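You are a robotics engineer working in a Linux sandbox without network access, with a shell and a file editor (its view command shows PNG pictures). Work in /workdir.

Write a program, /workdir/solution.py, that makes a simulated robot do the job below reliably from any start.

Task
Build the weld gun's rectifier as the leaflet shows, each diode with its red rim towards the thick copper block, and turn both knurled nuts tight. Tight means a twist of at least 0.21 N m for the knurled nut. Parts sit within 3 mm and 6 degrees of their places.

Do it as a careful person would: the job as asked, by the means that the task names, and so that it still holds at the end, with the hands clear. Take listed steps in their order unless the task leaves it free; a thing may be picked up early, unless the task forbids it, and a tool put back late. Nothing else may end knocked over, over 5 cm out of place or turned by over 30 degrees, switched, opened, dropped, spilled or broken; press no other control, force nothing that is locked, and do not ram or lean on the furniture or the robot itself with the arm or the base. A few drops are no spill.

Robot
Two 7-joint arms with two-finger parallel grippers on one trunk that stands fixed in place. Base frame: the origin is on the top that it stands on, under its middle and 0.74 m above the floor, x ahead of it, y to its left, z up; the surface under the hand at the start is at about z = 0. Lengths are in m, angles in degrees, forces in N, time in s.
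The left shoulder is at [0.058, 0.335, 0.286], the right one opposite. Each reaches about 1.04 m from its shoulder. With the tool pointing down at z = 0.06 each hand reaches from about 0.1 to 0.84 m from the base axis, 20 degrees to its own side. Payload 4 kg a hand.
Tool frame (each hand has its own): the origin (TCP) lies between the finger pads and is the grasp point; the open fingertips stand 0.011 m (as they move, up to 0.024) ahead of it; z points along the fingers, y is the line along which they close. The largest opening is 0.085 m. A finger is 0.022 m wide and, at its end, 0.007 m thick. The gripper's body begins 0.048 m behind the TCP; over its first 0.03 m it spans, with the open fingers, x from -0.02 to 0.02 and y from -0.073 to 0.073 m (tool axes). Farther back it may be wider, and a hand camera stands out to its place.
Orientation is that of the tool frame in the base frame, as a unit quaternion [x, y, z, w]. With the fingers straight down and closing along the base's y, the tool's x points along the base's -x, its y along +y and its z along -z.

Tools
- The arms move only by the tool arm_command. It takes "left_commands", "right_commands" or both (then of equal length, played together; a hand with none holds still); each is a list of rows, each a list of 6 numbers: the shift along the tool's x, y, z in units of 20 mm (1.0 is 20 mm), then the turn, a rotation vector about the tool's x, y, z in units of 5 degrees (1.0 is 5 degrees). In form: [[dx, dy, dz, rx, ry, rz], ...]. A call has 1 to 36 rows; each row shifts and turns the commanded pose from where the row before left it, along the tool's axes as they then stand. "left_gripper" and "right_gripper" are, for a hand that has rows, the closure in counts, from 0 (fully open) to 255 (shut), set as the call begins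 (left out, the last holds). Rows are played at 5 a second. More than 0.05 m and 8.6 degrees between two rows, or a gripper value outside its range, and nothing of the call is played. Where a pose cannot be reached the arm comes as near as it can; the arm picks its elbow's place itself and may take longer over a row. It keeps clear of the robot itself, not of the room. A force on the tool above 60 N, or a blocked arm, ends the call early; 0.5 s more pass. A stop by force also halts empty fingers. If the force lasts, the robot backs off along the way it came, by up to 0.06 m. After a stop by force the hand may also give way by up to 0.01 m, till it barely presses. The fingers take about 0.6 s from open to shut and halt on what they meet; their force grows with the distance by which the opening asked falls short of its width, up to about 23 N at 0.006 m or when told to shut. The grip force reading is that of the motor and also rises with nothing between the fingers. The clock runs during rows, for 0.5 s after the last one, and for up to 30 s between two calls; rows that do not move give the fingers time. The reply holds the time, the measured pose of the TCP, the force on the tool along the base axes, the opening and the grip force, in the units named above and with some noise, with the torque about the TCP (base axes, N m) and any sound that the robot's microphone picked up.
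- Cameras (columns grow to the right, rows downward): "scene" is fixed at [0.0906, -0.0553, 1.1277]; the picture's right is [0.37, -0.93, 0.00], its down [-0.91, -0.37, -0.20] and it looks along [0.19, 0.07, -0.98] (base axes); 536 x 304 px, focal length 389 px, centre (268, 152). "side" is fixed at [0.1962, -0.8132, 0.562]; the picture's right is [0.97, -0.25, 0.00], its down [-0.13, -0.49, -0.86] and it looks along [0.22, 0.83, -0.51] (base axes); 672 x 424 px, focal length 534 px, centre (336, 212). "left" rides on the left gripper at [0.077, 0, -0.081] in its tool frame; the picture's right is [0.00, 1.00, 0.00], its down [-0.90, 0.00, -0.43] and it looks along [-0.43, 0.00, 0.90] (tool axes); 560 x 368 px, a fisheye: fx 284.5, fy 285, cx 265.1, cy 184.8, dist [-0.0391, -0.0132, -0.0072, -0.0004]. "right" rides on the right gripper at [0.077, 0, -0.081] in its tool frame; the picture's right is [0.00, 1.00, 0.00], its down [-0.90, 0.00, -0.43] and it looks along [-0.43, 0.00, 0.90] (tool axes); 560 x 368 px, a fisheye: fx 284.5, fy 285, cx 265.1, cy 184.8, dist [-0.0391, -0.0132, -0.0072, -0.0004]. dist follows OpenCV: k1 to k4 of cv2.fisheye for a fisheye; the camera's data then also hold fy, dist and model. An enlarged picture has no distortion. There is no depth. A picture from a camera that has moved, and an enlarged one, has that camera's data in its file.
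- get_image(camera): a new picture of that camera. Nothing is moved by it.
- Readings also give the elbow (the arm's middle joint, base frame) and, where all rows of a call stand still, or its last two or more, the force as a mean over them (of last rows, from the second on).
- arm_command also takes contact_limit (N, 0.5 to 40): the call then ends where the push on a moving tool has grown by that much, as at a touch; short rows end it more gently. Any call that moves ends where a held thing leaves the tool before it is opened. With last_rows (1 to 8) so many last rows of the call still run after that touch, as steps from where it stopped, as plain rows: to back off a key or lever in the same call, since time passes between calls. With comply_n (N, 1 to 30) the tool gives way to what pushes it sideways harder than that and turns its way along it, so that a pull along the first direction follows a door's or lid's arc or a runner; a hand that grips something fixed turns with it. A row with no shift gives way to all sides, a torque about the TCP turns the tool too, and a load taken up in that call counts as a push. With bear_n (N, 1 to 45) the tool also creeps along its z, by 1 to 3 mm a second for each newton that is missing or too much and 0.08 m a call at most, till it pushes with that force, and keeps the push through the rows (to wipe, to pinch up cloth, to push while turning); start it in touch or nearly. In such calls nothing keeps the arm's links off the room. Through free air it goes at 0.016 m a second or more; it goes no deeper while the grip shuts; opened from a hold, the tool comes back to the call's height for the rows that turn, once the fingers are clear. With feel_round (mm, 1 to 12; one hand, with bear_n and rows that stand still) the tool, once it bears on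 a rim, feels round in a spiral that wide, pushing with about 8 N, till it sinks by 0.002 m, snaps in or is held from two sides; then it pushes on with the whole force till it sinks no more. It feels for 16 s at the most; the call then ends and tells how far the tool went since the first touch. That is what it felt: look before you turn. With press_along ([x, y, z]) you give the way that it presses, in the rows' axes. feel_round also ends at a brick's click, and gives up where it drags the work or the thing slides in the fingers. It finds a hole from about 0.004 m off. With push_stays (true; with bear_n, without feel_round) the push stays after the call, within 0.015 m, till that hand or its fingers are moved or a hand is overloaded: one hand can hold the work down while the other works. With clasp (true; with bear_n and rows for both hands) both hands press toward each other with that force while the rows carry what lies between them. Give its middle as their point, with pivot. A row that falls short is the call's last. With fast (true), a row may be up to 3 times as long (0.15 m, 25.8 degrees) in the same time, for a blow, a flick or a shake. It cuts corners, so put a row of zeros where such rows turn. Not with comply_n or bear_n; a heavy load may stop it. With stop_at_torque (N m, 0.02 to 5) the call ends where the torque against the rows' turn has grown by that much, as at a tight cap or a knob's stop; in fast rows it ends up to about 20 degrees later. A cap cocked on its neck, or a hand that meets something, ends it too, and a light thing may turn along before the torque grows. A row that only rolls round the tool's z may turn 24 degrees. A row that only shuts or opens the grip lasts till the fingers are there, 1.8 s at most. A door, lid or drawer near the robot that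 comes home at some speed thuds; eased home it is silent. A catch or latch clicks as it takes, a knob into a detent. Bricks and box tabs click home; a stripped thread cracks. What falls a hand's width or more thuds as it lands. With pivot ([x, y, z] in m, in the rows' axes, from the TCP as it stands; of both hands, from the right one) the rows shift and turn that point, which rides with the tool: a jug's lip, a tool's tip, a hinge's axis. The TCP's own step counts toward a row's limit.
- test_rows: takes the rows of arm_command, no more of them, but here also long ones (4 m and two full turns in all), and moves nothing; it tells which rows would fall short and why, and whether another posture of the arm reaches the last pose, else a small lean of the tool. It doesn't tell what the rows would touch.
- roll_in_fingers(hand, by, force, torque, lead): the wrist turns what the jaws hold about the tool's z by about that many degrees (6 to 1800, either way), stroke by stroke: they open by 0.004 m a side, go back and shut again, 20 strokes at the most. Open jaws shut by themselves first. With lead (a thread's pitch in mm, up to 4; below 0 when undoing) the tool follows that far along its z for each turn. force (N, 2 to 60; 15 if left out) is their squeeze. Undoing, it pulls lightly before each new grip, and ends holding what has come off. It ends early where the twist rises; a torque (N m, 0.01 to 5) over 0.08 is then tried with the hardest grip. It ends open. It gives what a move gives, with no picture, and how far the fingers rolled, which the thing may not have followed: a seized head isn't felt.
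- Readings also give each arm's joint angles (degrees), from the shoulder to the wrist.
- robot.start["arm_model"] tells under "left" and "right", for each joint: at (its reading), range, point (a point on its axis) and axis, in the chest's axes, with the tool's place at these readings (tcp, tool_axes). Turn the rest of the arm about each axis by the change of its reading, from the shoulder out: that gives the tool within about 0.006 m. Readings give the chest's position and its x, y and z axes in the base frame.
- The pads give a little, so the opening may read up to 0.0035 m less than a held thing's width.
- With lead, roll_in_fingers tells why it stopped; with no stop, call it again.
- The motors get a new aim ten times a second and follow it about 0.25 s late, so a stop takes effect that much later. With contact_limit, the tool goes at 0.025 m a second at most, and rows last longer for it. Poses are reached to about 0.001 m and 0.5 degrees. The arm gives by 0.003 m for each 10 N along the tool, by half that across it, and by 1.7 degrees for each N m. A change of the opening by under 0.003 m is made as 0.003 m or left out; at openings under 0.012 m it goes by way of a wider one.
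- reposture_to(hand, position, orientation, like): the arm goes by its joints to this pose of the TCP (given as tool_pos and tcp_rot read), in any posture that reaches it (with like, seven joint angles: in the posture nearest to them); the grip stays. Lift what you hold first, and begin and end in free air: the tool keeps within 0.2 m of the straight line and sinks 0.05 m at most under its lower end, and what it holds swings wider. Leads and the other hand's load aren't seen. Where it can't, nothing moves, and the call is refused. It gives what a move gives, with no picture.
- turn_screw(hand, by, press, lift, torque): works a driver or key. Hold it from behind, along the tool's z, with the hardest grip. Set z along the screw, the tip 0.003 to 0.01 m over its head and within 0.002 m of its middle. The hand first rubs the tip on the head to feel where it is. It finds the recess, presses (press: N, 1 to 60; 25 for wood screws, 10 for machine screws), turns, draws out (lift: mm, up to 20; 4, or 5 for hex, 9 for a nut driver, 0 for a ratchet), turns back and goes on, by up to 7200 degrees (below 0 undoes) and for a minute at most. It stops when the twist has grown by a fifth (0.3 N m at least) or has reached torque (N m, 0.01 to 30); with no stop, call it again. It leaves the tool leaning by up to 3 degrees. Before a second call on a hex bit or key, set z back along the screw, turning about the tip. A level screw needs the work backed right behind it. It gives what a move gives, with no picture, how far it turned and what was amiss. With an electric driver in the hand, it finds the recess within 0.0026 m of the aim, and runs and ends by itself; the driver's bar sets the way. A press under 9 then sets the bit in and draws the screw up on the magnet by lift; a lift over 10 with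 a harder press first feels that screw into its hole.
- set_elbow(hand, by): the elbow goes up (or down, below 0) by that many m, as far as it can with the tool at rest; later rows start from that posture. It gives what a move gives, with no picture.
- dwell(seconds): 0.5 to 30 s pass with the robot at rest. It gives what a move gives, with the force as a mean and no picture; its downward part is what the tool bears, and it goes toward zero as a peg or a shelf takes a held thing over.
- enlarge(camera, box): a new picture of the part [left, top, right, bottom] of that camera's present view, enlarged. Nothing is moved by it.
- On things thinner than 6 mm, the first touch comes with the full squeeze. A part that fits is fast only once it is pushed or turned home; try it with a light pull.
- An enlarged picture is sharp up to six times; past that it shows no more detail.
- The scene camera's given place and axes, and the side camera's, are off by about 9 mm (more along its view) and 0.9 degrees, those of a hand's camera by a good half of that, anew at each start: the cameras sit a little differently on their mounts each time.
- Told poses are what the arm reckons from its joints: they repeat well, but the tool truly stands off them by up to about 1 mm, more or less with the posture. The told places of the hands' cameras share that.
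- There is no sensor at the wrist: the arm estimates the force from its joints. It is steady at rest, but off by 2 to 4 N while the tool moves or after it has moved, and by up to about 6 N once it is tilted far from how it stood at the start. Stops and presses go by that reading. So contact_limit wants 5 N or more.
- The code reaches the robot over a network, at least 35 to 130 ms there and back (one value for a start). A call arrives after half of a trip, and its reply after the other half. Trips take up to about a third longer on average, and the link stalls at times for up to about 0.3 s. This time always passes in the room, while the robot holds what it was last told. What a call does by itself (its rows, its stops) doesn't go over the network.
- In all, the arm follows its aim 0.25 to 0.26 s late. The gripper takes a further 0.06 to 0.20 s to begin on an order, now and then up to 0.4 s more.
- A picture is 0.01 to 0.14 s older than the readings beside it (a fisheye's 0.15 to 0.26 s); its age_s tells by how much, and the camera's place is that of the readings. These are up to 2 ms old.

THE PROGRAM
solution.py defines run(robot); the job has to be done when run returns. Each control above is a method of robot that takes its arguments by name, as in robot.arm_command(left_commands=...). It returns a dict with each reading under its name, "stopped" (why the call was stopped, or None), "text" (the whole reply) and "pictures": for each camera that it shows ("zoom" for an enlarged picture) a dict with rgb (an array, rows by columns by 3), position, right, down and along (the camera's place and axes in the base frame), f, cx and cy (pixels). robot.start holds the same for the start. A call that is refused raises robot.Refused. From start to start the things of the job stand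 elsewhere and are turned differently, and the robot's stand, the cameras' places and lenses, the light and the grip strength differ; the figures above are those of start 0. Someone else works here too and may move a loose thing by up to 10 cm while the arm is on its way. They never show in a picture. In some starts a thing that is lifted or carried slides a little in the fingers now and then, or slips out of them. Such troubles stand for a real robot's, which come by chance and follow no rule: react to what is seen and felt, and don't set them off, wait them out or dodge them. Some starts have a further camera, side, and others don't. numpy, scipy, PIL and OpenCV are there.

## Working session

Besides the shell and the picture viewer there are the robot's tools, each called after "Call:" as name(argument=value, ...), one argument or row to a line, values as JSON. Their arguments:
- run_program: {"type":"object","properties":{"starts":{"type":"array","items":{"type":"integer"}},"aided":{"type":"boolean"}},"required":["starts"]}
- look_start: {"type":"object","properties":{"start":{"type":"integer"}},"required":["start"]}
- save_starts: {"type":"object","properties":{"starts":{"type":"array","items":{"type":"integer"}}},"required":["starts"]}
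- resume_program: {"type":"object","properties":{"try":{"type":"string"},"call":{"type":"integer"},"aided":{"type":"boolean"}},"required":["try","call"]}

Start 0 reads:
t: 0.0
left_tool_pos: [0.4848, 0.245, 0.2697]
left_tcp_rot: [0.0, 1.0, 0.0, -0.001]
left_wrist_force: [0.0, 0.0, 0.0]
left_ft_torque: [0.0, 0.0, 0.0]
left_gripper_width: 0.0853
left_gripper_force: 0.1
left_joint angles: [-17.4, 24.4, -42.0, 89.3, 16.9, 72.8, 152.9]
left_elbow: [0.2201, 0.3879, 0.6711]
right_tool_pos: [0.4348, -0.1486, 0.2741]
right_tcp_rot: [0.0, 1.0, 0.0, -0.001]
right_wrist_force: [0.0, 0.0, 0.0]
right_ft_torque: [0.0, 0.0, 0.0]
right_gripper_width: 0.0853
right_gripper_force: 0.2
right_joint angles: [-2.8, 21.2, -39.8, 91.9, 14.0, 72.0, 140.6]
right_elbow: [0.208, -0.3439, 0.6789]
chest position: [-0.0001, 0.0, 0.2858]
chest axes: [[1.0, 0.0004, 0.0], [-0.0004, 1.0, 0.0], [0.0, 0.0, 1.0]]
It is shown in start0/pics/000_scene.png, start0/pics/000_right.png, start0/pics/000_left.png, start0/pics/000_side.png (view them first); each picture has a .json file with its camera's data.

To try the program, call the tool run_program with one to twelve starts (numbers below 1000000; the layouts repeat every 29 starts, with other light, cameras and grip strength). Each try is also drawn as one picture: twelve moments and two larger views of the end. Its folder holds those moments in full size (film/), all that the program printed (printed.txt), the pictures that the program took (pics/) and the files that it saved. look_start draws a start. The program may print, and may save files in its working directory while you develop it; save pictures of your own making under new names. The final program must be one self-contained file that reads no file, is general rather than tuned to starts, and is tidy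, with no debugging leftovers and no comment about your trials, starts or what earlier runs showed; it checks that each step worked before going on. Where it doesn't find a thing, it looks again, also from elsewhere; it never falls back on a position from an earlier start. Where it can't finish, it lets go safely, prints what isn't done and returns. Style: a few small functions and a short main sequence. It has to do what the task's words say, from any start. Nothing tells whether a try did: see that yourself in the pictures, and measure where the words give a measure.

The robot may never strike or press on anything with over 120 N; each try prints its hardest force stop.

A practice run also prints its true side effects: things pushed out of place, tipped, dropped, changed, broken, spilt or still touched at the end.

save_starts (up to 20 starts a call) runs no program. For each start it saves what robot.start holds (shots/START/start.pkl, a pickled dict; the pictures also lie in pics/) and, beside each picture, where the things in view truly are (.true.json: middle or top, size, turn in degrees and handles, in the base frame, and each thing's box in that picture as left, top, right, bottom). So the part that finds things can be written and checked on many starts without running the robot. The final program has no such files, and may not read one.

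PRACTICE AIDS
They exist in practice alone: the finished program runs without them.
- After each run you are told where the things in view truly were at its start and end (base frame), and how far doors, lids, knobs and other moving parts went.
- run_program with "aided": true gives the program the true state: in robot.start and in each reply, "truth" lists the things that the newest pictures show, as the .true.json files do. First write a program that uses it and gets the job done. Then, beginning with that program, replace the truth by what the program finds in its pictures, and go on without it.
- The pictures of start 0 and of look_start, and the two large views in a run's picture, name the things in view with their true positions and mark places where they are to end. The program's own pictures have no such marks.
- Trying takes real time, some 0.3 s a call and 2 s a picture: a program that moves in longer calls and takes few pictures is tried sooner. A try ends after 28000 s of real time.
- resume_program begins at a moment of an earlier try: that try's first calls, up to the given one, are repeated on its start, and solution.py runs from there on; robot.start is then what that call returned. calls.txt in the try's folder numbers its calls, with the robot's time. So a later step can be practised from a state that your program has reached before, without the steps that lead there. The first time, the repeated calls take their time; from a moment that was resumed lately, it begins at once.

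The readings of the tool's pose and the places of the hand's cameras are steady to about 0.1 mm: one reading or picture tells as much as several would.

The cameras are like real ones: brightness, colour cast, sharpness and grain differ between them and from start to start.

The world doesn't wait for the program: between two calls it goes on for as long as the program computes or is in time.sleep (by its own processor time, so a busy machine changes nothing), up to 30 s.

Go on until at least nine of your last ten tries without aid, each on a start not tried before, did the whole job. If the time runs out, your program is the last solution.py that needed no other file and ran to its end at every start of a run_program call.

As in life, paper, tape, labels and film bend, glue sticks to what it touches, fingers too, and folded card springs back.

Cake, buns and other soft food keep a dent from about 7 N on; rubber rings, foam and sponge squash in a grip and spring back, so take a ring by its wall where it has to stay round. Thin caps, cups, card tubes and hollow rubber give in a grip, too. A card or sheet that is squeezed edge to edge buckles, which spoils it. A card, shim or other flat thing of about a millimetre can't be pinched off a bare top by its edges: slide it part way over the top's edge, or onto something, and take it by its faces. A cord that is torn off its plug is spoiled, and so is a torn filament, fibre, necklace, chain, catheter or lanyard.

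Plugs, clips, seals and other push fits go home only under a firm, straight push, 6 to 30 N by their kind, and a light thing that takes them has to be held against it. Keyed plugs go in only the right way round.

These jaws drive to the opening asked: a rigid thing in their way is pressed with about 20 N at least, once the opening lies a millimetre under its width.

```bash
cd /workdir; ls -laR . | head -50; for f in start0/pics/*.json; do echo $f; cat $f; echo; done; nproc; free -g; python3 -c "import cv2, scipy, numpy; print(cv2.__version__, scipy.__version__, numpy.__version__)"
```

```text
.:
total 16
drwxr-xr-x  4 agent agent 4096 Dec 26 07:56 .
drwxr-xr-x 22 root  root  4096 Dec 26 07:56 ..
drwxr-xr-x  2 agent agent 4096 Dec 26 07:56 pics
drwxr-xr-x  3 agent agent 4096 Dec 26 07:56 start0

./pics:
total 8
drwxr-xr-x 2 agent agent 4096 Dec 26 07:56 .
drwxr-xr-x 4 agent agent 4096 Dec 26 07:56 ..

./start0:
total 12
drwxr-xr-x 3 agent agent 4096 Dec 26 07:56 .
drwxr-xr-x 4 agent agent 4096 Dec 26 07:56 ..
drwxr-xr-x 2 agent agent 4096 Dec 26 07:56 pics

./start0/pics:
total 1376
drwxr-xr-x 2 agent agent   4096 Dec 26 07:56 .
drwxr-xr-x 3 agent agent   4096 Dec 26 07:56 ..
-rw-r--r-- 1 agent agent    272 Jan  1  1970 000_left.json
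-rw-r--r-- 1 agent agent 348600 Jan  1  1970 000_left.png
-rw-r--r-- 1 agent agent    270 Jan  1  1970 000_right.json
-rw-r--r-- 1 agent agent 288206 Jan  1  1970 000_right.png
-rw-r--r-- 1 agent agent    199 Jan  1  1970 000_scene.json
-rw-r--r-- 1 agent agent 257948 Jan  1  1970 000_scene.png
-rw-r--r-- 1 agent agent    197 Jan  1  1970 000_side.json
-rw-r--r-- 1 agent agent 482207 Jan  1  1970 000_side.png
start0/pics/000_left.json
{"position": [0.4078, 0.2445, 0.3504], "right": [-0.0, 1.0, 0.0012], "down": [0.9029, -0.0005, 0.4298], "along": [0.4298, 0.0011, -0.9029], "f": 284.5, "cx": 265.1, "cy": 184.8, "fy": 285.0, "dist": [-0.0391, -0.0132, -0.0072, -0.0004], "model": "fisheye", "age_s": 0.171}
start0/pics/000_right.json
{"position": [0.3579, -0.1495, 0.3555], "right": [0.0, 1.0, 0.0012], "down": [0.903, -0.0005, 0.4297], "along": [0.4297, 0.0011, -0.903], "f": 284.5, "cx": 265.1, "cy": 184.8, "fy": 285.0, "dist": [-0.0391, -0.0132, -0.0072, -0.0004], "model": "fisheye", "age_s": 0.219}
start0/pics/000_scene.json
{"position": [0.0906, -0.0553, 1.1277], "right": [0.3732, -0.9278, 0.0], "down": [-0.9091, -0.3657, -0.1998], "along": [0.1853, 0.0746, -0.9798], "f": 388.6, "cx": 268.0, "cy": 152.0, "age_s": 0.109}
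start0/pics/000_side.json
{"position": [0.1962, -0.8132, 0.562], "right": [0.968, -0.2509, 0.0], "down": [-0.1281, -0.4942, -0.8599], "along": [0.2158, 0.8324, -0.5105], "f": 534.4, "cx": 336.0, "cy": 212.0, "age_s": 0.078}
2
               total        used        free      shared  buff/cache   available
Mem:               3           0           3           0           0           3
Swap:              0           0           0
4.12.0 1.16.1 2.3.5
```

View /workdir/start0/pics/000_scene.png

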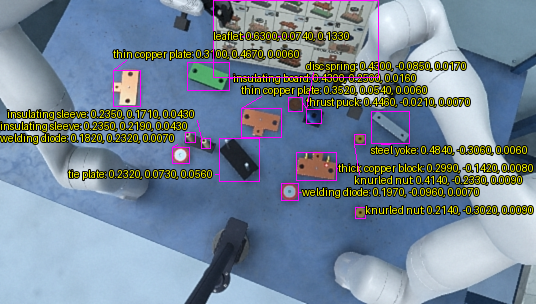

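View /workdir/start0/pics/000_side.png

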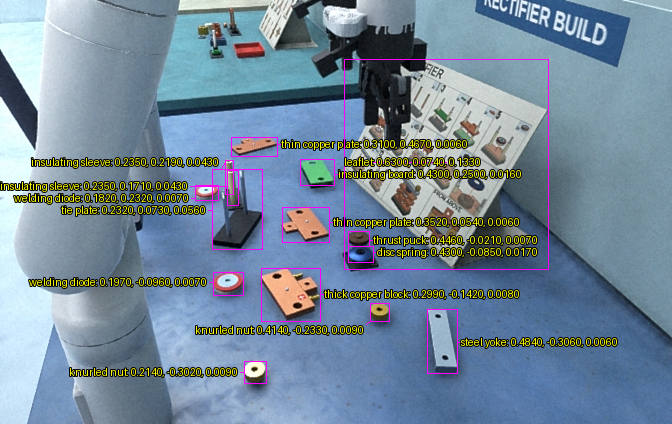

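View /workdir/start0/pics/000_right.png

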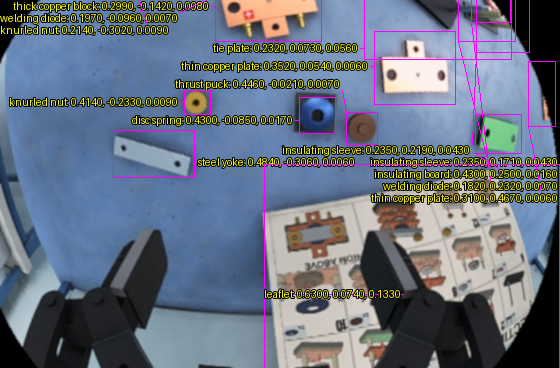

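View /workdir/start0/pics/000_left.png

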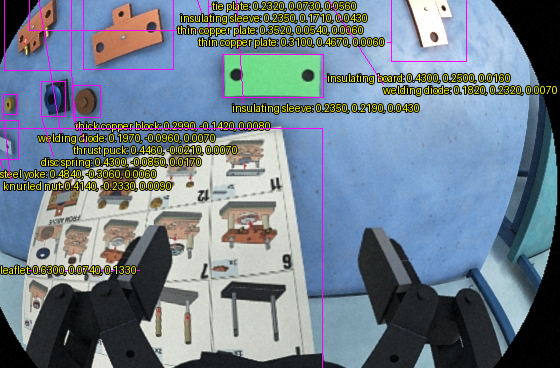

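Call:
save_starts(
  starts=[0,1,2,3,4,5,6,7,8,9,10,11,12,13,14],
)

```text
shots/0: start.pkl, pics/000_scene.true.json, pics/000_right.true.json, pics/000_left.true.json, pics/000_side.true.json
shots/1: start.pkl, pics/000_scene.true.json, pics/000_right.true.json, pics/000_left.true.json, pics/000_side.true.json
shots/2: start.pkl, pics/000_scene.true.json, pics/000_right.true.json, pics/000_left.true.json, pics/000_side.true.json
shots/3: start.pkl, pics/000_scene.true.json, pics/000_right.true.json, pics/000_left.true.json, pics/000_side.true.json
shots/4: start.pkl, pics/000_scene.true.json, pics/000_right.true.json, pics/000_left.true.json, pics/000_side.true.json
shots/5: start.pkl, pics/000_scene.true.json, pics/000_right.true.json, pics/000_left.true.json, pics/000_side.true.json
shots/6: start.pkl, pics/000_scene.true.json, pics/000_right.true.json, pics/000_left.true.json, pics/000_side.true.json
shots/7: start.pkl, pics/000_scene.true.json, pics/000_right.true.json, pics/000_left.true.json, pics/000_side.true.json
shots/8: start.pkl, pics/000_scene.true.json, pics/000_right.true.json, pics/000_left.true.json, pics/000_side.true.json
shots/9: start.pkl, pics/000_scene.true.json, pics/000_right.true.json, pics/000_left.true.json, pics/000_side.true.json
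shots/10: start.pkl, pics/000_scene.true.json, pics/000_right.true.json, pics/000_left.true.json, pics/000_side.true.json
shots/11: start.pkl, pics/000_scene.true.json, pics/000_right.true.json, pics/000_left.true.json, pics/000_side.true.json
shots/12: start.pkl, pics/000_scene.true.json, pics/000_right.true.json, pics/000_left.true.json, pics/000_side.true.json
shots/13: start.pkl, pics/000_scene.true.json, pics/000_right.true.json, pics/000_left.true.json, pics/000_side.true.json
shots/14: start.pkl, pics/000_scene.true.json, pics/000_right.true.json, pics/000_left.true.json, pics/000_side.true.json
```

Call:
save_starts(
  starts=[15,16,17,18,19,20,21,22,23,24,25,26,27,28],
)

```text
shots/15: start.pkl, pics/000_scene.true.json, pics/000_right.true.json, pics/000_left.true.json, pics/000_side.true.json
shots/16: start.pkl, pics/000_scene.true.json, pics/000_right.true.json, pics/000_left.true.json, pics/000_side.true.json
shots/17: start.pkl, pics/000_scene.true.json, pics/000_right.true.json, pics/000_left.true.json, pics/000_side.true.json
shots/18: start.pkl, pics/000_scene.true.json, pics/000_right.true.json, pics/000_left.true.json, pics/000_side.true.json
shots/19: start.pkl, pics/000_scene.true.json, pics/000_right.true.json, pics/000_left.true.json, pics/000_side.true.json
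shots/20: start.pkl, pics/000_scene.true.json, pics/000_right.true.json, pics/000_left.true.json, pics/000_side.true.json
shots/21: start.pkl, pics/000_scene.true.json, pics/000_right.true.json, pics/000_left.true.json, pics/000_side.true.json
shots/22: start.pkl, pics/000_scene.true.json, pics/000_right.true.json, pics/000_left.true.json, pics/000_side.true.json
shots/23: start.pkl, pics/000_scene.true.json, pics/000_right.true.json, pics/000_left.true.json, pics/000_side.true.json
shots/24: start.pkl, pics/000_scene.true.json, pics/000_right.true.json, pics/000_left.true.json, pics/000_side.true.json
shots/25: start.pkl, pics/000_scene.true.json, pics/000_right.true.json, pics/000_left.true.json, pics/000_side.true.json
shots/26: start.pkl, pics/000_scene.true.json, pics/000_right.true.json, pics/000_left.true.json, pics/000_side.true.json
shots/27: start.pkl, pics/000_scene.true.json, pics/000_right.true.json, pics/000_left.true.json, pics/000_side.true.json
shots/28: start.pkl, pics/000_scene.true.json, pics/000_right.true.json, pics/000_left.true.json, pics/000_side.true.json
```

```bash
cd /workdir; ls shots/0 shots/0/pics; cat shots/0/pics/000_scene.true.json; echo; python3 -c "
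import pickle
d=pickle.load(open('shots/0/start.pkl','rb'))
for k,v in d.items():
    if k=='pictures':
        for c,p in v.items(): print(c,{a:(b.shape if a=='rgb' else b) for a,b in p.items()})
    else: print(k,':',v)
"
```

```text
shots/0:
pics
start.pkl

shots/0/pics:
000_left.json
000_left.png
000_left.true.json
000_right.json
000_right.png
000_right.true.json
000_scene.json
000_scene.png
000_scene.true.json
000_side.json
000_side.png
000_side.true.json
{"time_s": 0.0, "things": [{"name": "tie plate", "centre": [0.232, 0.073, 0.056], "size": [0.116, 0.056, 0.111], "yaw": 62.0, "tilt": 0, "foot_top_z": [0.0, 0.111], "box": [219, 138, 259, 181]}, {"name": "insulating sleeve", "centre": [0.235, 0.219, 0.043], "size": [0.014, 0.014, 0.075], "yaw": -90.0, "tilt": 0, "foot_top_z": [0.006, 0.081], "box": [185, 132, 195, 142]}, {"name": "insulating sleeve", "centre": [0.235, 0.171, 0.043], "size": [0.014, 0.014, 0.075], "yaw": -90.0, "tilt": 0, "foot_top_z": [0.006, 0.081], "box": [201, 138, 210, 148]}, {"name": "insulating board", "centre": [0.43, 0.25, 0.016], "size": [0.112, 0.052, 0.004], "yaw": -90.0, "tilt": 0, "foot_top_z": [0.014, 0.018], "box": [187, 62, 229, 90]}, {"name": "thin copper plate", "centre": [0.352, 0.054, 0.006], "size": [0.108, 0.072, 0.012], "yaw": 99.0, "tilt": 0, "foot_top_z": [0.0, 0.012], "box": [241, 108, 281, 137]}, {"name": "welding diode", "centre": [0.182, 0.232, 0.007], "size": [0.048, 0.048, 0.014], "yaw": 1.0, "tilt": 0, "foot_top_z": [0.0, 0.014], "box": [172, 147, 189, 163]}, {"name": "thick copper block", "centre": [0.299, -0.142, 0.008], "size": [0.108, 0.072, 0.016], "yaw": 103.0, "tilt": 0, "foot_top_z": [0.0, 0.016], "box": [296, 152, 336, 180]}, {"name": "welding diode", "centre": [0.197, -0.096, 0.007], "size": [0.048, 0.048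, 0.014], "yaw": 123.0, "tilt": 0, "foot_top_z": [0.0, 0.014], "box": [281, 183, 298, 200]}, {"name": "thin copper plate", "centre": [0.31, 0.467, 0.006], "size": [0.108, 0.072, 0.012], "yaw": 20.0, "tilt": 0, "foot_top_z": [0.0, 0.012], "box": [113, 70, 140, 106]}, {"name": "thrust puck", "centre": [0.446, -0.021, 0.007], "size": [0.04, 0.04, 0.014], "yaw": 75.0, "tilt": 0, "foot_top_z": [0.0, 0.014], "box": [288, 97, 302, 111]}, {"name": "disc spring", "centre": [0.43, -0.085, 0.017], "size": [0.044, 0.044, 0.006], "yaw": -90.0, "tilt": 0, "foot_top_z": [0.014, 0.02], "box": [306, 109, 321, 123]}, {"name": "steel yoke", "centre": [0.484, -0.306, 0.006], "size": [0.116, 0.028, 0.012], "yaw": -108.0, "tilt": 0, "foot_top_z": [0.0, 0.012], "box": [371, 111, 409, 143]}, {"name": "knurled nut", "centre": [0.414, -0.233, 0.009], "size": [0.028, 0.028, 0.017], "yaw": -71.0, "tilt": 0, "foot_top_z": [0.0, 0.017], "box": [354, 134, 365, 144]}, {"name": "knurled nut", "centre": [0.214, -0.302, 0.009], "size": [0.028, 0.028, 0.017], "yaw": -146.0, "tilt": 0, "foot_top_z": [0.0, 0.017], "box": [355, 207, 365, 218]}, {"name": "leaflet", "centre": [0.63, 0.074, 0.133], "size": [0.42, 0.193, 0.265], "yaw": -79.0, "tilt": 0, "foot_top_z": [0.0, 0.265], "box": [213, 0, 378, 77]}]}
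stopped : None
text : t: 0.0
left_tool_pos: [0.4848, 0.245, 0.2697]
left_tcp_rot: [0.0, 1.0, 0.0, -0.001]
left_wrist_force: [0.0, 0.0, 0.0]
left_ft_torque: [0.0, 0.0, 0.0]
left_gripper_width: 0.0853
left_gripper_force: 0.1
left_joint angles: [-17.4, 24.4, -42.0, 89.3, 16.9, 72.8, 152.9]
left_elbow: [0.2201, 0.3879, 0.6711]
right_tool_pos: [0.4348, -0.1486, 0.2741]
right_tcp_rot: [0.0, 1.0, 0.0, -0.001]
right_wrist_force: [0.0, 0.0, 0.0]
right_ft_torque: [0.0, 0.0, 0.0]
right_gripper_width: 0.0853
right_gripper_force: 0.2
right_joint angles: [-2.8, 21.2, -39.8, 91.9, 14.0, 72.0, 140.6]
right_elbow: [0.208, -0.3439, 0.6789]
chest position: [-0.0001, 0.0, 0.2858]
chest axes: [[1.0, 0.0004, 0.0], [-0.0004, 1.0, 0.0], [0.0, 0.0, 1.0]]
t : 0.0
left_tool_pos : [0.4848, 0.245, 0.2697]
left_tcp_rot : [0.0, 1.0, 0.0, -0.001]
left_wrist_force : [0.0, 0.0, 0.0]
left_ft_torque : [0.0, 0.0, 0.0]
left_gripper_width : 0.0853
left_gripper_force : 0.1
left_joint angles : [-17.4, 24.4, -42.0, 89.3, 16.9, 72.8, 152.9]
left_elbow : [0.2201, 0.3879, 0.6711]
right_tool_pos : [0.4348, -0.1486, 0.2741]
right_tcp_rot : [0.0, 1.0, 0.0, -0.001]
right_wrist_force : [0.0, 0.0, 0.0]
right_ft_torque : [0.0, 0.0, 0.0]
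right_gripper_width : 0.0853
right_gripper_force : 0.2
right_joint angles : [-2.8, 21.2, -39.8, 91.9, 14.0, 72.0, 140.6]
right_elbow : [0.208, -0.3439, 0.6789]
chest position : [-0.0001, 0.0, 0.2858]
chest axes : [[1.0, 0.0004, 0.0], [-0.0004, 1.0, 0.0], [0.0, 0.0, 1.0]]
scene {'position': array([ 0.0906, -0.0553,  1.1277]), 'right': array([ 0.3732, -0.9278,  0.    ]), 'down': array([-0.9091, -0.3657, -0.1998]), 'along': array([ 0.1853,  0.0746, -0.9798]), 'f': 388.6, 'cx': 268.0, 'cy': 152.0, 'age_s': 0.109, 'rgb': (304, 536, 3)}
right {'position': array([ 0.3579, -0.1495,  0.3555]), 'right': array([0.    , 1.    , 0.0012]), 'down': array([ 9.030e-01, -5.000e-04,  4.297e-01]), 'along': array([ 0.4297,  0.0011, -0.903 ]), 'f': 284.5, 'cx': 265.1, 'cy': 184.8, 'fy': 285.0, 'dist': array([-0.0391, -0.0132, -0.0072, -0.0004]), 'model': 'fisheye', 'age_s': 0.219, 'rgb': (368, 560, 3)}
left {'position': array([0.4078, 0.2445, 0.3504]), 'right': array([-0.    ,  1.    ,  0.0012]), 'down': array([ 9.029e-01, -5.000e-04,  4.298e-01]), 'along': array([ 0.4298,  0.0011, -0.9029]), 'f': 284.5, 'cx': 265.1, 'cy': 184.8, 'fy': 285.0, 'dist': array([-0.0391, -0.0132, -0.0072, -0.0004]), 'model': 'fisheye', 'age_s': 0.171, 'rgb': (368, 560, 3)}
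side {'position': array([ 0.1962, -0.8132,  0.562 ]), 'right': array([ 0.968 , -0.2509,  0.    ]), 'down': array([-0.1281, -0.4942, -0.8599]), 'along': array([ 0.2158,  0.8324, -0.5105]), 'f': 534.4, 'cx': 336.0, 'cy': 212.0, 'age_s': 0.078, 'rgb': (424, 672, 3)}
arm_model : {'left': {'at': [-17.36, 24.44, -42.0, 89.3, 16.86, 72.85, 152.87], 'range': [[-175.0, 175.0], [-126.0, 126.0], [-175.0, 175.0], [2.0, 145.0], [-175.0, 175.0], [-117.0, 117.0], [-175.0, 175.0]], 'point': [[0.06, 0.33, -0.1283], [0.0584, 0.3351, 0.0], [0.1396, 0.3672, 0.1916], [0.2204, 0.3875, 0.3849], [0.3953, 0.2911, 0.3249], [0.4852, 0.2448, 0.2935], [0.485, 0.2448, 0.126]], 'axis': [[0.0, 0.0, -1.0], [-0.2984, 0.9544, 0.0], [0.3949, 0.1235, 0.9104], [0.3597, 0.891, -0.2769], [0.8501, -0.4353, -0.2963], [0.4558, 0.8901, 0.0001], [-0.0013, 0.0007, -1.0]], 'slides': [False, False, False, False, False, False, False], 'tcp': [0.4848, 0.2449, -0.016], 'tool_axes': [[-1.0, -0.0003, 0.0013], [-0.0003, 1.0, 0.0007], [-0.0013, 0.0007, -1.0]]}, 'right': {'at': [-2.8, 21.24, -39.77, 91.93, 14.04, 72.0, 140.59], 'range': [[-175.0, 175.0], [-126.0, 126.0], [-175.0, 175.0], [2.0, 145.0], [-175.0, 175.0], [-117.0, 117.0], [-175.0, 175.0]], 'point': [[0.06, -0.33, -0.1283], [0.0597, -0.3354, 0.0], [0.1356, -0.3455, 0.1961], [0.2081, -0.3441, 0.3937], [0.3576, -0.2131, 0.3306], [0.4353, -0.149, 0.2978], [0.4349, -0.1488, 0.1303]], 'axis': [[0.0, 0.0, 1.0], [0.0489, 0.9988, 0.0], [-0.3619, 0.0177, -0.932], [-0.5579, 0.7969, 0.2318], [-0.7342, -0.6042, 0.3098], [-0.6351, 0.7724, 0.0011], [0.0014, -0.0003, 1.0]], 'slides': [False, False, False, False, False, False, False], 'tcp': [0.4347, -0.1487, -0.0117], 'tool_axes': [[-1.0, -0.0003, 0.0014], [-0.0003, 1.0, 0.0003], [-0.0014, 0.0003, -1.0]]}}
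```

```bash
cd /workdir; mkdir -p tmp; cat > lib0.py <<'E'
import json,pickle,glob,numpy as np
def truth(s):
    out=[]
    for c in ['scene','side','left','right']:
        try: d=json.load(open(f'/workdir/shots/{s}/pics/000_{c}.true.json'))
        except FileNotFoundError: continue
        for t in d['things']:
            if not any(t['name']==o['name'] and t['centre']==o['centre'] for o in out): out.append(t)
    return out
def start(s): return pickle.load(open(f'/workdir/shots/{s}/start.pkl','rb'))
E
python3 -c "
from lib0 import *
for s in range(29):
    d=start(s); print('==',s,list(d['pictures']),d['left_tool_pos'],d['right_tool_pos'],d['pictures']['scene']['position'],d['pictures']['scene']['f'],d['pictures']['scene']['rgb'].shape,d['chest position'])
    if s<6:
      for t in truth(s): print('   ',t['name'],t['centre'],t['size'],t['yaw'],t['tilt'],t['foot_top_z'],[k for k in t if k not in ('name','centre','size','yaw','tilt','foot_top_z','box')])
"
python3 -c "
from lib0 import *
from PIL import Image
d=start(0)
for c in d['pictures']:
    im=Image.fromarray(d['pictures'][c]['rgb']); im.resize((im.width*2,im.height*2),Image.LANCZOS).save(f'tmp/s0_{c}.png')
"
```

```text
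== 0 ['scene', 'right', 'left', 'side'] [0.4848, 0.245, 0.2697] [0.4348, -0.1486, 0.2741] [ 0.0906 -0.0553  1.1277] 388.6 (304, 536, 3) [-0.0001, 0.0, 0.2858]
    tie plate [0.232, 0.073, 0.056] [0.116, 0.056, 0.111] 62.0 0 [0.0, 0.111] []
    insulating sleeve [0.235, 0.219, 0.043] [0.014, 0.014, 0.075] -90.0 0 [0.006, 0.081] []
    insulating sleeve [0.235, 0.171, 0.043] [0.014, 0.014, 0.075] -90.0 0 [0.006, 0.081] []
    insulating board [0.43, 0.25, 0.016] [0.112, 0.052, 0.004] -90.0 0 [0.014, 0.018] []
    thin copper plate [0.352, 0.054, 0.006] [0.108, 0.072, 0.012] 99.0 0 [0.0, 0.012] []
    welding diode [0.182, 0.232, 0.007] [0.048, 0.048, 0.014] 1.0 0 [0.0, 0.014] []
    thick copper block [0.299, -0.142, 0.008] [0.108, 0.072, 0.016] 103.0 0 [0.0, 0.016] []
    welding diode [0.197, -0.096, 0.007] [0.048, 0.048, 0.014] 123.0 0 [0.0, 0.014] []
    thin copper plate [0.31, 0.467, 0.006] [0.108, 0.072, 0.012] 20.0 0 [0.0, 0.012] []
    thrust puck [0.446, -0.021, 0.007] [0.04, 0.04, 0.014] 75.0 0 [0.0, 0.014] []
    disc spring [0.43, -0.085, 0.017] [0.044, 0.044, 0.006] -90.0 0 [0.014, 0.02] []
    steel yoke [0.484, -0.306, 0.006] [0.116, 0.028, 0.012] -108.0 0 [0.0, 0.012] []
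    knurled nut [0.414, -0.233, 0.009] [0.028, 0.028, 0.017] -71.0 0 [0.0, 0.017] []
    knurled nut [0.214, -0.302, 0.009] [0.028, 0.028, 0.017] -146.0 0 [0.0, 0.017] []
    leaflet [0.63, 0.074, 0.133] [0.42, 0.193, 0.265] -79.0 0 [0.0, 0.265] []
== 1 ['scene', 'right', 'left', 'side'] [0.4122, 0.2035, 0.2668] [0.4415, -0.1282, 0.2909] [0.1695 0.0408 1.0448] 390.9 (304, 536, 3) [0.0, 0.0, 0.2857]
    tie plate [0.213, 0.001, 0.056] [0.116, 0.056, 0.111] -3.0 0 [0.0, 0.111] []
    insulating sleeve [0.185, 0.269, 0.043] [0.014, 0.014, 0.075] -90.0 0 [0.006, 0.081] []
    insulating sleeve [0.185, 0.221, 0.043] [0.014, 0.014, 0.075] -90.0 0 [0.006, 0.081] []
    insulating board [0.38, 0.3, 0.016] [0.112, 0.052, 0.004] -90.0 0 [0.014, 0.018] []
    thin copper plate [0.278, 0.246, 0.006] [0.108, 0.072, 0.012] 124.0 0 [0.0, 0.012] []
    welding diode [0.071, 0.104, 0.007] [0.048, 0.048, 0.014] -103.0 0 [0.0, 0.014] []
    thick copper block [0.24, 0.101, 0.008] [0.108, 0.072, 0.016] 162.0 0 [0.0, 0.016] []
    welding diode [0.106, -0.229, 0.007] [0.048, 0.048, 0.014] 34.0 0 [0.0, 0.014] []
    thin copper plate [0.224, 0.421, 0.006] [0.108, 0.072, 0.012] -52.0 0 [0.0, 0.012] []
    thrust puck [0.283, -0.256, 0.007] [0.04, 0.04, 0.014] -149.0 0 [0.0, 0.014] []
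    disc spring [0.38, -0.035, 0.017] [0.044, 0.044, 0.006] -90.0 0 [0.014, 0.02] []
    steel yoke [0.328, -0.157, 0.006] [0.116, 0.028, 0.012] -157.0 0 [0.0, 0.012] []
    knurled nut [0.097, -0.068, 0.009] [0.028, 0.028, 0.017] 165.0 0 [0.0, 0.017] []
    knurled nut [0.181, -0.176, 0.009] [0.028, 0.028, 0.017] 28.0 0 [0.0, 0.017] []
    leaflet [0.591, 0.059, 0.133] [0.42, 0.193, 0.265] -96.0 0 [0.0, 0.265] []
== 2 ['scene', 'right', 'left', 'side'] [0.4589, 0.0328, 0.2514] [0.4388, -0.3768, 0.3235] [-0.1395 -0.0718  1.0226] 417.6 (304, 536, 3) [-0.0001, 0.0001, 0.2857]
    tie plate [0.182, -0.008, 0.056] [0.116, 0.056, 0.111] 174.0 0 [0.0, 0.111] []
    insulating sleeve [0.185, 0.169, 0.043] [0.014, 0.014, 0.075] -90.0 0 [0.006, 0.081] []
    insulating sleeve [0.185, 0.121, 0.043] [0.014, 0.014, 0.075] -90.0 0 [0.006, 0.081] []
    insulating board [0.38, 0.2, 0.016] [0.112, 0.052, 0.004] -90.0 0 [0.014, 0.018] []
    thin copper plate [0.329, 0.078, 0.006] [0.108, 0.072, 0.012] 2.0 0 [0.0, 0.012] []
    welding diode [0.21, 0.349, 0.007] [0.048, 0.048, 0.014] 38.0 0 [0.0, 0.014] []
    thick copper block [0.244, -0.358, 0.008] [0.108, 0.072, 0.016] -167.0 0 [0.0, 0.016] []
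    welding diode [0.116, 0.113, 0.007] [0.048, 0.048, 0.014] -21.0 0 [0.0, 0.014] []
    thin copper plate [0.323, 0.325, 0.006] [0.108, 0.072, 0.012] 19.0 0 [0.0, 0.012] []
    thrust puck [0.278, -0.133, 0.007] [0.04, 0.04, 0.014] -112.0 0 [0.0, 0.014] []
    disc spring [0.38, -0.135, 0.017] [0.044, 0.044, 0.006] -90.0 0 [0.014, 0.02] []
    steel yoke [0.406, -0.324, 0.006] [0.116, 0.028, 0.012] 66.0 0 [0.0, 0.012] []
    knurled nut [0.3, -0.054, 0.009] [0.028, 0.028, 0.017] -40.0 0 [0.0, 0.017] []
    knurled nut [0.208, -0.183, 0.009] [0.028, 0.028, 0.017] -166.0 0 [0.0, 0.017] []
    leaflet [0.569, 0.11, 0.133] [0.42, 0.193, 0.265] -85.0 0 [0.0, 0.265] []
== 3 ['scene', 'right', 'left', 'side'] [0.4965, 0.2205, 0.2478] [0.4378, -0.1409, 0.2947] [0.2845 0.0365 1.1335] 339.3 (304, 536, 3) [0.0001, -0.0, 0.2857]
    tie plate [0.321, 0.1, 0.056] [0.116, 0.056, 0.111] 39.0 0 [0.0, 0.111] []
    insulating sleeve [0.235, 0.219, 0.043] [0.014, 0.014, 0.075] -90.0 0 [0.006, 0.081] []
    insulating sleeve [0.235, 0.171, 0.043] [0.014, 0.014, 0.075] -90.0 0 [0.006, 0.081] []
    insulating board [0.43, 0.25, 0.016] [0.112, 0.052, 0.004] -90.0 0 [0.014, 0.018] []
    thin copper plate [0.502, 0.392, 0.006] [0.108, 0.072, 0.012] -127.0 0 [0.0, 0.012] []
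    welding diode [0.12, 0.198, 0.007] [0.048, 0.048, 0.014] -89.0 0 [0.0, 0.014] []
    thick copper block [0.126, -0.022, 0.008] [0.108, 0.072, 0.016] 162.0 0 [0.0, 0.016] []
    welding diode [0.451, -0.321, 0.007] [0.048, 0.048, 0.014] -123.0 0 [0.0, 0.014] []
    thin copper plate [0.212, 0.379, 0.006] [0.108, 0.072, 0.012] 145.0 0 [0.0, 0.012] []
    thrust puck [0.215, -0.145, 0.007] [0.04, 0.04, 0.014] 135.0 0 [0.0, 0.014] []
    disc spring [0.43, -0.085, 0.017] [0.044, 0.044, 0.006] -90.0 0 [0.014, 0.02] []
    steel yoke [0.132, -0.226, 0.006] [0.116, 0.028, 0.012] 69.0 0 [0.0, 0.012] []
    knurled nut [0.345, -0.188, 0.009] [0.028, 0.028, 0.017] -79.0 0 [0.0, 0.017] []
    knurled nut [0.299, -0.105, 0.009] [0.028, 0.028, 0.017] -137.0 0 [0.0, 0.017] []
    leaflet [0.582, -0.035, 0.133] [0.42, 0.193, 0.265] -87.0 0 [0.0, 0.265] []
== 4 ['scene', 'right', 'left', 'side'] [0.4372, 0.1419, 0.3531] [0.3895, -0.245, 0.3777] [0.2814 0.0153 1.1124] 370.8 (304, 536, 3) [0.0, 0.0001, 0.2857]
    tie plate [0.28, 0.066, 0.056] [0.116, 0.056, 0.111] -82.0 0 [0.0, 0.111] []
    insulating sleeve [0.185, 0.219, 0.043] [0.014, 0.014, 0.075] -90.0 0 [0.006, 0.081] []
    insulating sleeve [0.185, 0.171, 0.043] [0.014, 0.014, 0.075] -90.0 0 [0.006, 0.081] []
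    insulating board [0.38, 0.25, 0.016] [0.112, 0.052, 0.004] -90.0 0 [0.014, 0.018] []
    thin copper plate [0.259, 0.237, 0.006] [0.108, 0.072, 0.012] -84.0 0 [0.0, 0.012] []
    welding diode [0.394, 0.092, 0.007] [0.048, 0.048, 0.014] -155.0 0 [0.0, 0.014] []
    thick copper block [0.276, -0.135, 0.008] [0.108, 0.072, 0.016] -90.0 0 [0.0, 0.016] []
    welding diode [0.11, -0.078, 0.007] [0.048, 0.048, 0.014] -66.0 0 [0.0, 0.014] []
    thin copper plate [0.195, 0.439, 0.006] [0.108, 0.072, 0.012] -87.0 0 [0.0, 0.012] []
    thrust puck [0.23, -0.265, 0.007] [0.04, 0.04, 0.014] -54.0 0 [0.0, 0.014] []
    disc spring [0.38, -0.085, 0.017] [0.044, 0.044, 0.006] -90.0 0 [0.014, 0.02] []
    steel yoke [0.125, 0.087, 0.006] [0.116, 0.028, 0.012] 164.0 0 [0.0, 0.012] []
    knurled nut [0.352, -0.241, 0.009] [0.028, 0.028, 0.017] 77.0 0 [0.0, 0.017] []
    knurled nut [0.361, -0.314, 0.009] [0.028, 0.028, 0.017] 31.0 0 [0.0, 0.017] []
    leaflet [0.587, 0.08, 0.133] [0.42, 0.193, 0.265] -103.0 0 [0.0, 0.265] []
== 5 ['scene', 'right', 'left', 'side'] [0.441, 0.1313, 0.3133] [0.4649, -0.2815, 0.2639] [-0.0405 -0.0179  1.0532] 382.8 (304, 536, 3) [0.0001, 0.0, 0.2856]
    tie plate [0.344, 0.048, 0.056] [0.116, 0.056, 0.111] -179.0 0 [0.0, 0.111] []
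    insulating sleeve [0.235, 0.219, 0.043] [0.014, 0.014, 0.075] -90.0 0 [0.006, 0.081] []
    insulating sleeve [0.235, 0.171, 0.043] [0.014, 0.014, 0.075] -90.0 0 [0.006, 0.081] []
    insulating board [0.43, 0.25, 0.016] [0.112, 0.052, 0.004] -90.0 0 [0.014, 0.018] []
    thin copper plate [0.217, 0.344, 0.006] [0.108, 0.072, 0.012] 29.0 0 [0.0, 0.012] []
    welding diode [0.456, 0.143, 0.007] [0.048, 0.048, 0.014] -7.0 0 [0.0, 0.014] []
    thick copper block [0.346, -0.159, 0.008] [0.108, 0.072, 0.016] -86.0 0 [0.0, 0.016] []
    welding diode [0.194, 0.109, 0.007] [0.048, 0.048, 0.014] 68.0 0 [0.0, 0.014] []
    thin copper plate [0.284, 0.508, 0.006] [0.108, 0.072, 0.012] -173.0 0 [0.0, 0.012] []
    thrust puck [0.252, -0.198, 0.007] [0.04, 0.04, 0.014] 180.0 0 [0.0, 0.014] []
    disc spring [0.43, -0.085, 0.017] [0.044, 0.044, 0.006] -90.0 0 [0.014, 0.02] []
    steel yoke [0.446, -0.262, 0.006] [0.116, 0.028, 0.012] 125.0 0 [0.0, 0.012] []
    knurled nut [0.258, -0.267, 0.009] [0.028, 0.028, 0.017] -42.0 0 [0.0, 0.017] []
    knurled nut [0.214, -0.354, 0.009] [0.028, 0.028, 0.017] 45.0 0 [0.0, 0.017] []
    leaflet [0.635, 0.1, 0.133] [0.42, 0.193, 0.265] -79.0 0 [0.0, 0.265] []
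== 6 ['scene', 'right', 'left', 'side'] [0.4448, 0.1153, 0.2546] [0.4425, -0.3154, 0.2697] [0.0645 0.0826 1.027 ] 346.6 (304, 536, 3) [0.0002, 0.0001, 0.2857]
== 7 ['scene', 'right', 'left', 'side'] [0.5404, 0.0606, 0.326] [0.4799, -0.256, 0.3121] [ 0.8165 -0.5962  1.4413] 417.6 (304, 536, 3) [-0.0002, 0.0001, 0.2857]
== 8 ['scene', 'right', 'left', 'side'] [0.3985, 0.4203, 0.3474] [0.4534, -0.0776, 0.3281] [-0.1085  0.0235  1.4156] 417.6 (304, 536, 3) [0.0002, 0.0001, 0.2859]
== 9 ['scene', 'right', 'left', 'side'] [0.5432, -0.0155, 0.3264] [0.4363, -0.5306, 0.3414] [-0.0845  0.0498  1.1513] 417.6 (304, 536, 3) [-0.0, 0.0001, 0.2858]
== 10 ['scene', 'right', 'left', 'side'] [0.5355, 0.0928, 0.2499] [0.443, -0.3138, 0.3044] [ 0.6362 -0.298   1.0678] 328.4 (304, 536, 3) [0.0, 0.0001, 0.2859]
== 11 ['scene', 'right', 'left', 'side'] [0.4364, 0.144, 0.3471] [0.5158, -0.3957, 0.3168] [ 0.0662 -0.0545  1.1013] 337.5 (304, 536, 3) [0.0, -0.0001, 0.2857]
== 12 ['scene', 'right', 'left', 'side'] [0.424, 0.1758, 0.3267] [0.428, -0.1689, 0.2815] [0.0824 0.0921 1.0581] 417.6 (304, 536, 3) [-0.0, -0.0, 0.2858]
== 13 ['scene', 'right', 'left', 'side'] [0.5419, -0.0384, 0.3426] [0.5181, -0.5543, 0.2561] [ 0.0047 -0.0843  1.1631] 311.5 (304, 536, 3) [-0.0, -0.0, 0.2858]
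== 14 ['scene', 'right', 'left', 'side'] [0.4694, 0.2745, 0.3189] [0.4395, -0.1335, 0.3393] [0.2669 0.368  1.4729] 417.6 (304, 536, 3) [-0.0, -0.0, 0.2858]
== 15 ['scene', 'right', 'left', 'side'] [0.5434, 0.0257, 0.2831] [0.4807, -0.3455, 0.2927] [-0.1056  0.1391  1.0785] 359.3 (304, 536, 3) [0.0002, -0.0001, 0.2858]
== 16 ['scene', 'right', 'left', 'side'] [0.4205, 0.1855, 0.3043] [0.4143, -0.2, 0.342] [-0.0846  0.1438  1.078 ] 295.6 (304, 536, 3) [0.0001, 0.0, 0.286]
== 17 ['scene', 'right', 'left', 'side'] [0.4556, 0.0601, 0.2739] [0.455, -0.2967, 0.3281] [-0.0559  0.0116  1.3421] 417.6 (304, 536, 3) [0.0, -0.0, 0.2858]
== 18 ['scene', 'right', 'left', 'side'] [0.477, 0.2598, 0.3305] [0.4987, -0.2156, 0.2535] [ 0.2856 -0.027   1.1163] 343.4 (304, 536, 3) [0.0001, 0.0, 0.2859]
== 19 ['scene', 'right', 'left', 'side'] [0.5398, 0.0634, 0.3227] [0.4686, -0.4069, 0.3419] [-0.1228 -0.0455  1.1084] 281.8 (304, 536, 3) [-0.0, 0.0, 0.2856]
== 20 ['scene', 'right', 'left', 'side'] [0.5121, 0.1832, 0.2435] [0.4997, -0.2141, 0.2479] [-0.0108 -0.1618  1.002 ] 353.7 (304, 536, 3) [-0.0001, 0.0, 0.2859]
== 21 ['scene', 'right', 'left', 'side'] [0.366, 0.0866, 0.3414] [0.4856, -0.2425, 0.2461] [-0.0371  0.0981  1.039 ] 312.6 (304, 536, 3) [-0.0, 0.0002, 0.2857]
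== 22 ['scene', 'right', 'left', 'side'] [0.452, 0.0838, 0.3153] [0.4676, -0.2777, 0.3042] [ 0.7278 -0.4685  1.0623] 332.0 (304, 536, 3) [0.0001, -0.0001, 0.2858]
== 23 ['scene', 'right', 'left', 'side'] [0.4349, 0.1504, 0.2449] [0.4911, -0.2326, 0.291] [-0.0841 -0.1584  1.0585] 340.1 (304, 536, 3) [-0.0001, -0.0002, 0.2858]
== 24 ['scene', 'right', 'left', 'side'] [0.4178, 0.1919, 0.3285] [0.4709, -0.2717, 0.2903] [-0.0077  0.0862  1.0102] 417.6 (304, 536, 3) [0.0, -0.0001, 0.2857]
== 25 ['scene', 'right', 'left', 'side'] [0.3672, 0.0822, 0.3436] [0.4577, -0.2932, 0.2723] [-0.0649 -0.093   1.0568] 350.7 (304, 536, 3) [-0.0, -0.0002, 0.2858]
== 26 ['scene', 'right', 'left', 'side'] [0.5094, 0.4414, 0.2434] [0.3758, 0.005, 0.2823] [0.0281 0.2244 1.0464] 313.4 (304, 536, 3) [-0.0001, 0.0001, 0.2858]
== 27 ['scene', 'right', 'left', 'side'] [0.4323, 0.1566, 0.2854] [0.4801, -0.2558, 0.25] [ 0.7163 -0.352   1.0551] 314.4 (304, 536, 3) [0.0, 0.0001, 0.2858]
== 28 ['scene', 'right', 'left', 'side'] [0.4477, 0.1041, 0.2448] [0.4809, -0.2546, 0.2543] [ 0.9258 -0.4992  1.3902] 417.6 (304, 536, 3) [0.0, -0.0, 0.2857]
```

View /workdir/tmp/s0_side.png

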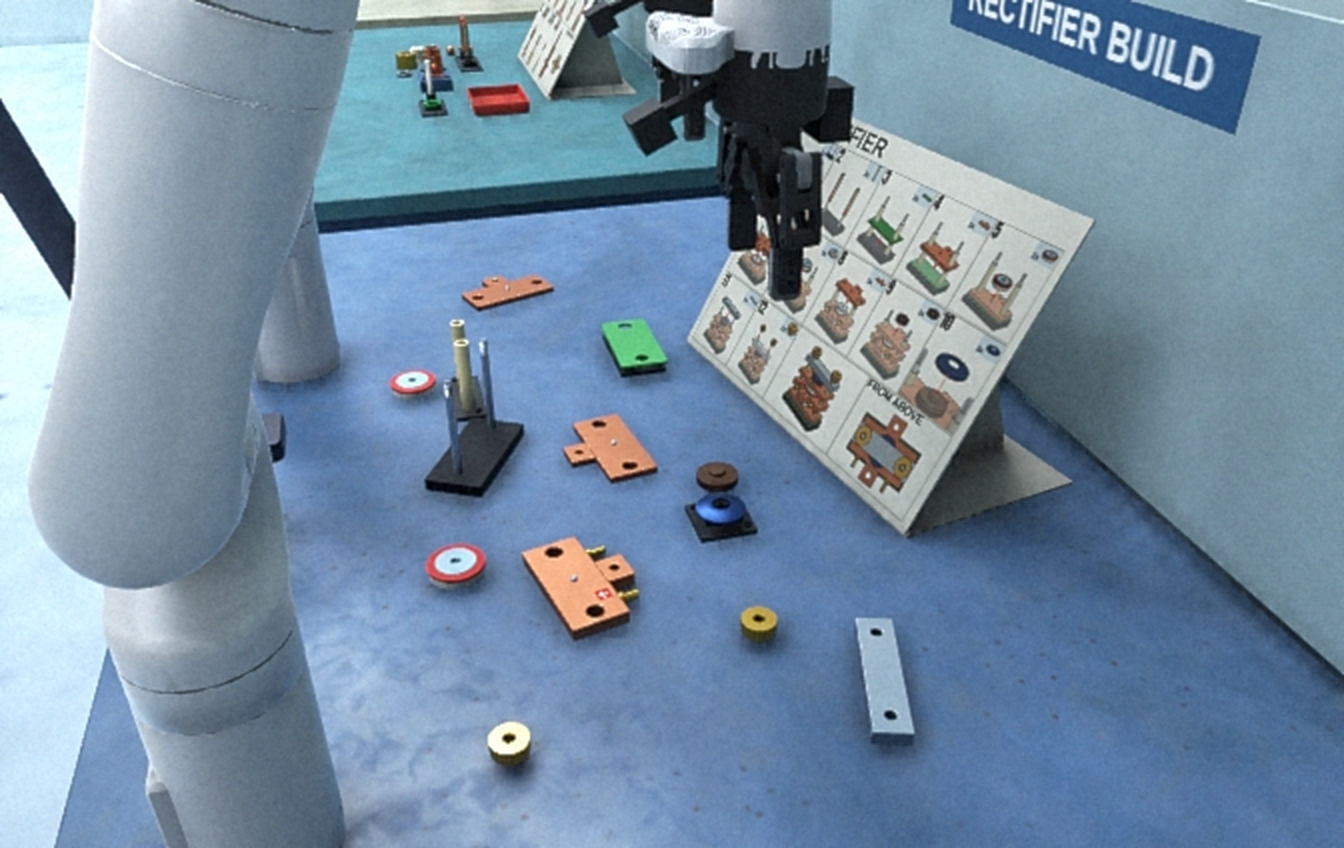

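View /workdir/tmp/s0_scene.png

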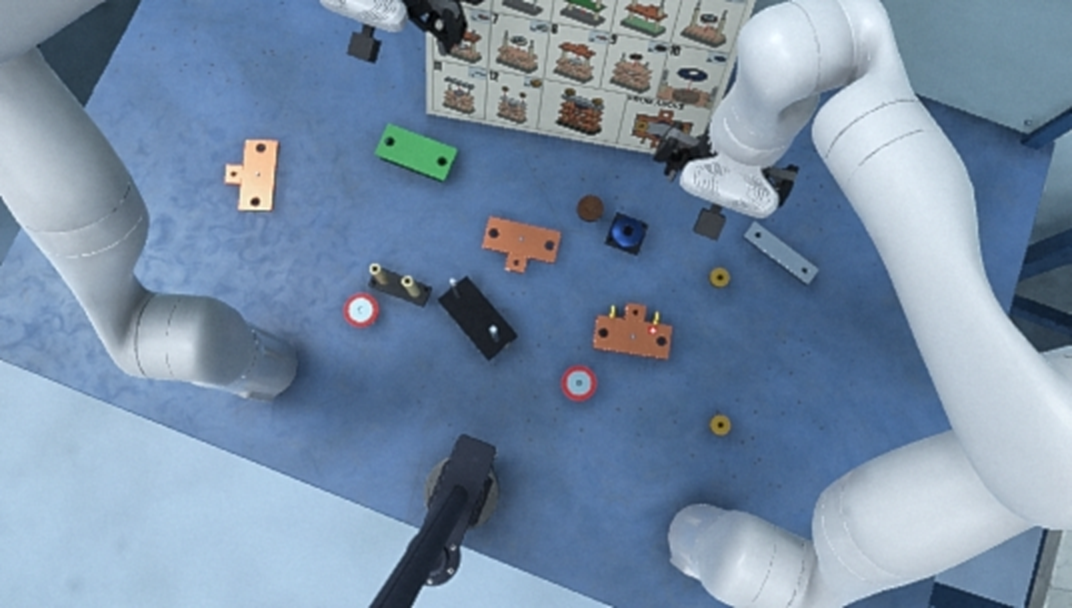

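```bash
cd /workdir; python3 -c "
from lib0 import *
from PIL import Image, ImageDraw
for k in range(3):
    W=Image.new('RGB',(536*3,304*4))
    for i in range(12):
        s=k*12+i
        if s>28: break
        im=Image.fromarray(start(s)['pictures']['scene']['rgb']); ImageDraw.Draw(im).text((3,3),str(s),fill='yellow')
        W.paste(im,(i%3*536,i//3*304))
    W.save(f'tmp/ov{k}.png')
"
cat > solution.py <<'E'
import numpy as np
from PIL import Image
from scipy.spatial.transform import Rotation as R
def save(r,cam,name):
    Image.fromarray(r['pictures'][cam]['rgb']).save(name+'.png')
def run(robot):
    print([a for a in dir(robot) if not a.startswith('_')])
    r=robot.enlarge(camera='side',box=[340,55,555,275]); print(r['text']); print({k:v for k,v in r['pictures']['zoom'].items() if k!='rgb'}, r['pictures']['zoom']['rgb'].shape)
    # right hand looks at the leaflet
    Rm=R.from_euler('z',11,degrees=True)*R.from_euler('y',-20,degrees=True)*R.from_quat([0,1,0,0])
    r=robot.reposture_to(hand='left',position=[0.3,0.45,0.35],orientation=[0,1,0,0]); print(r['text'])
    r=robot.reposture_to(hand='right',position=[0.42,0.03,0.27],orientation=list(Rm.as_quat())); print(r['text'])
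    r=robot.get_image(camera='right'); print(r['text'], list(r['pictures']))
    Rm=R.from_euler('z',11,degrees=True)*R.from_euler('y',-45,degrees=True)*R.from_quat([0,1,0,0])
    r=robot.reposture_to(hand='right',position=[0.42,0.03,0.30],orientation=list(Rm.as_quat())); print(r['text'])
    r=robot.get_image(camera='right')
    for x in (100,220,340):
      for y in (0,80,160):
        r=robot.enlarge(camera='right',box=[x,y,x+130,y+90])
    print({k:v for k,v in r['pictures']['zoom'].items() if k!='rgb'}, r['pictures']['zoom']['rgb'].shape)
    r=robot.arm_command(right_commands=[[0,0,0,0,0,0]]); print(r['text'],list(r['pictures']))
E
```

```text
(no output)
```

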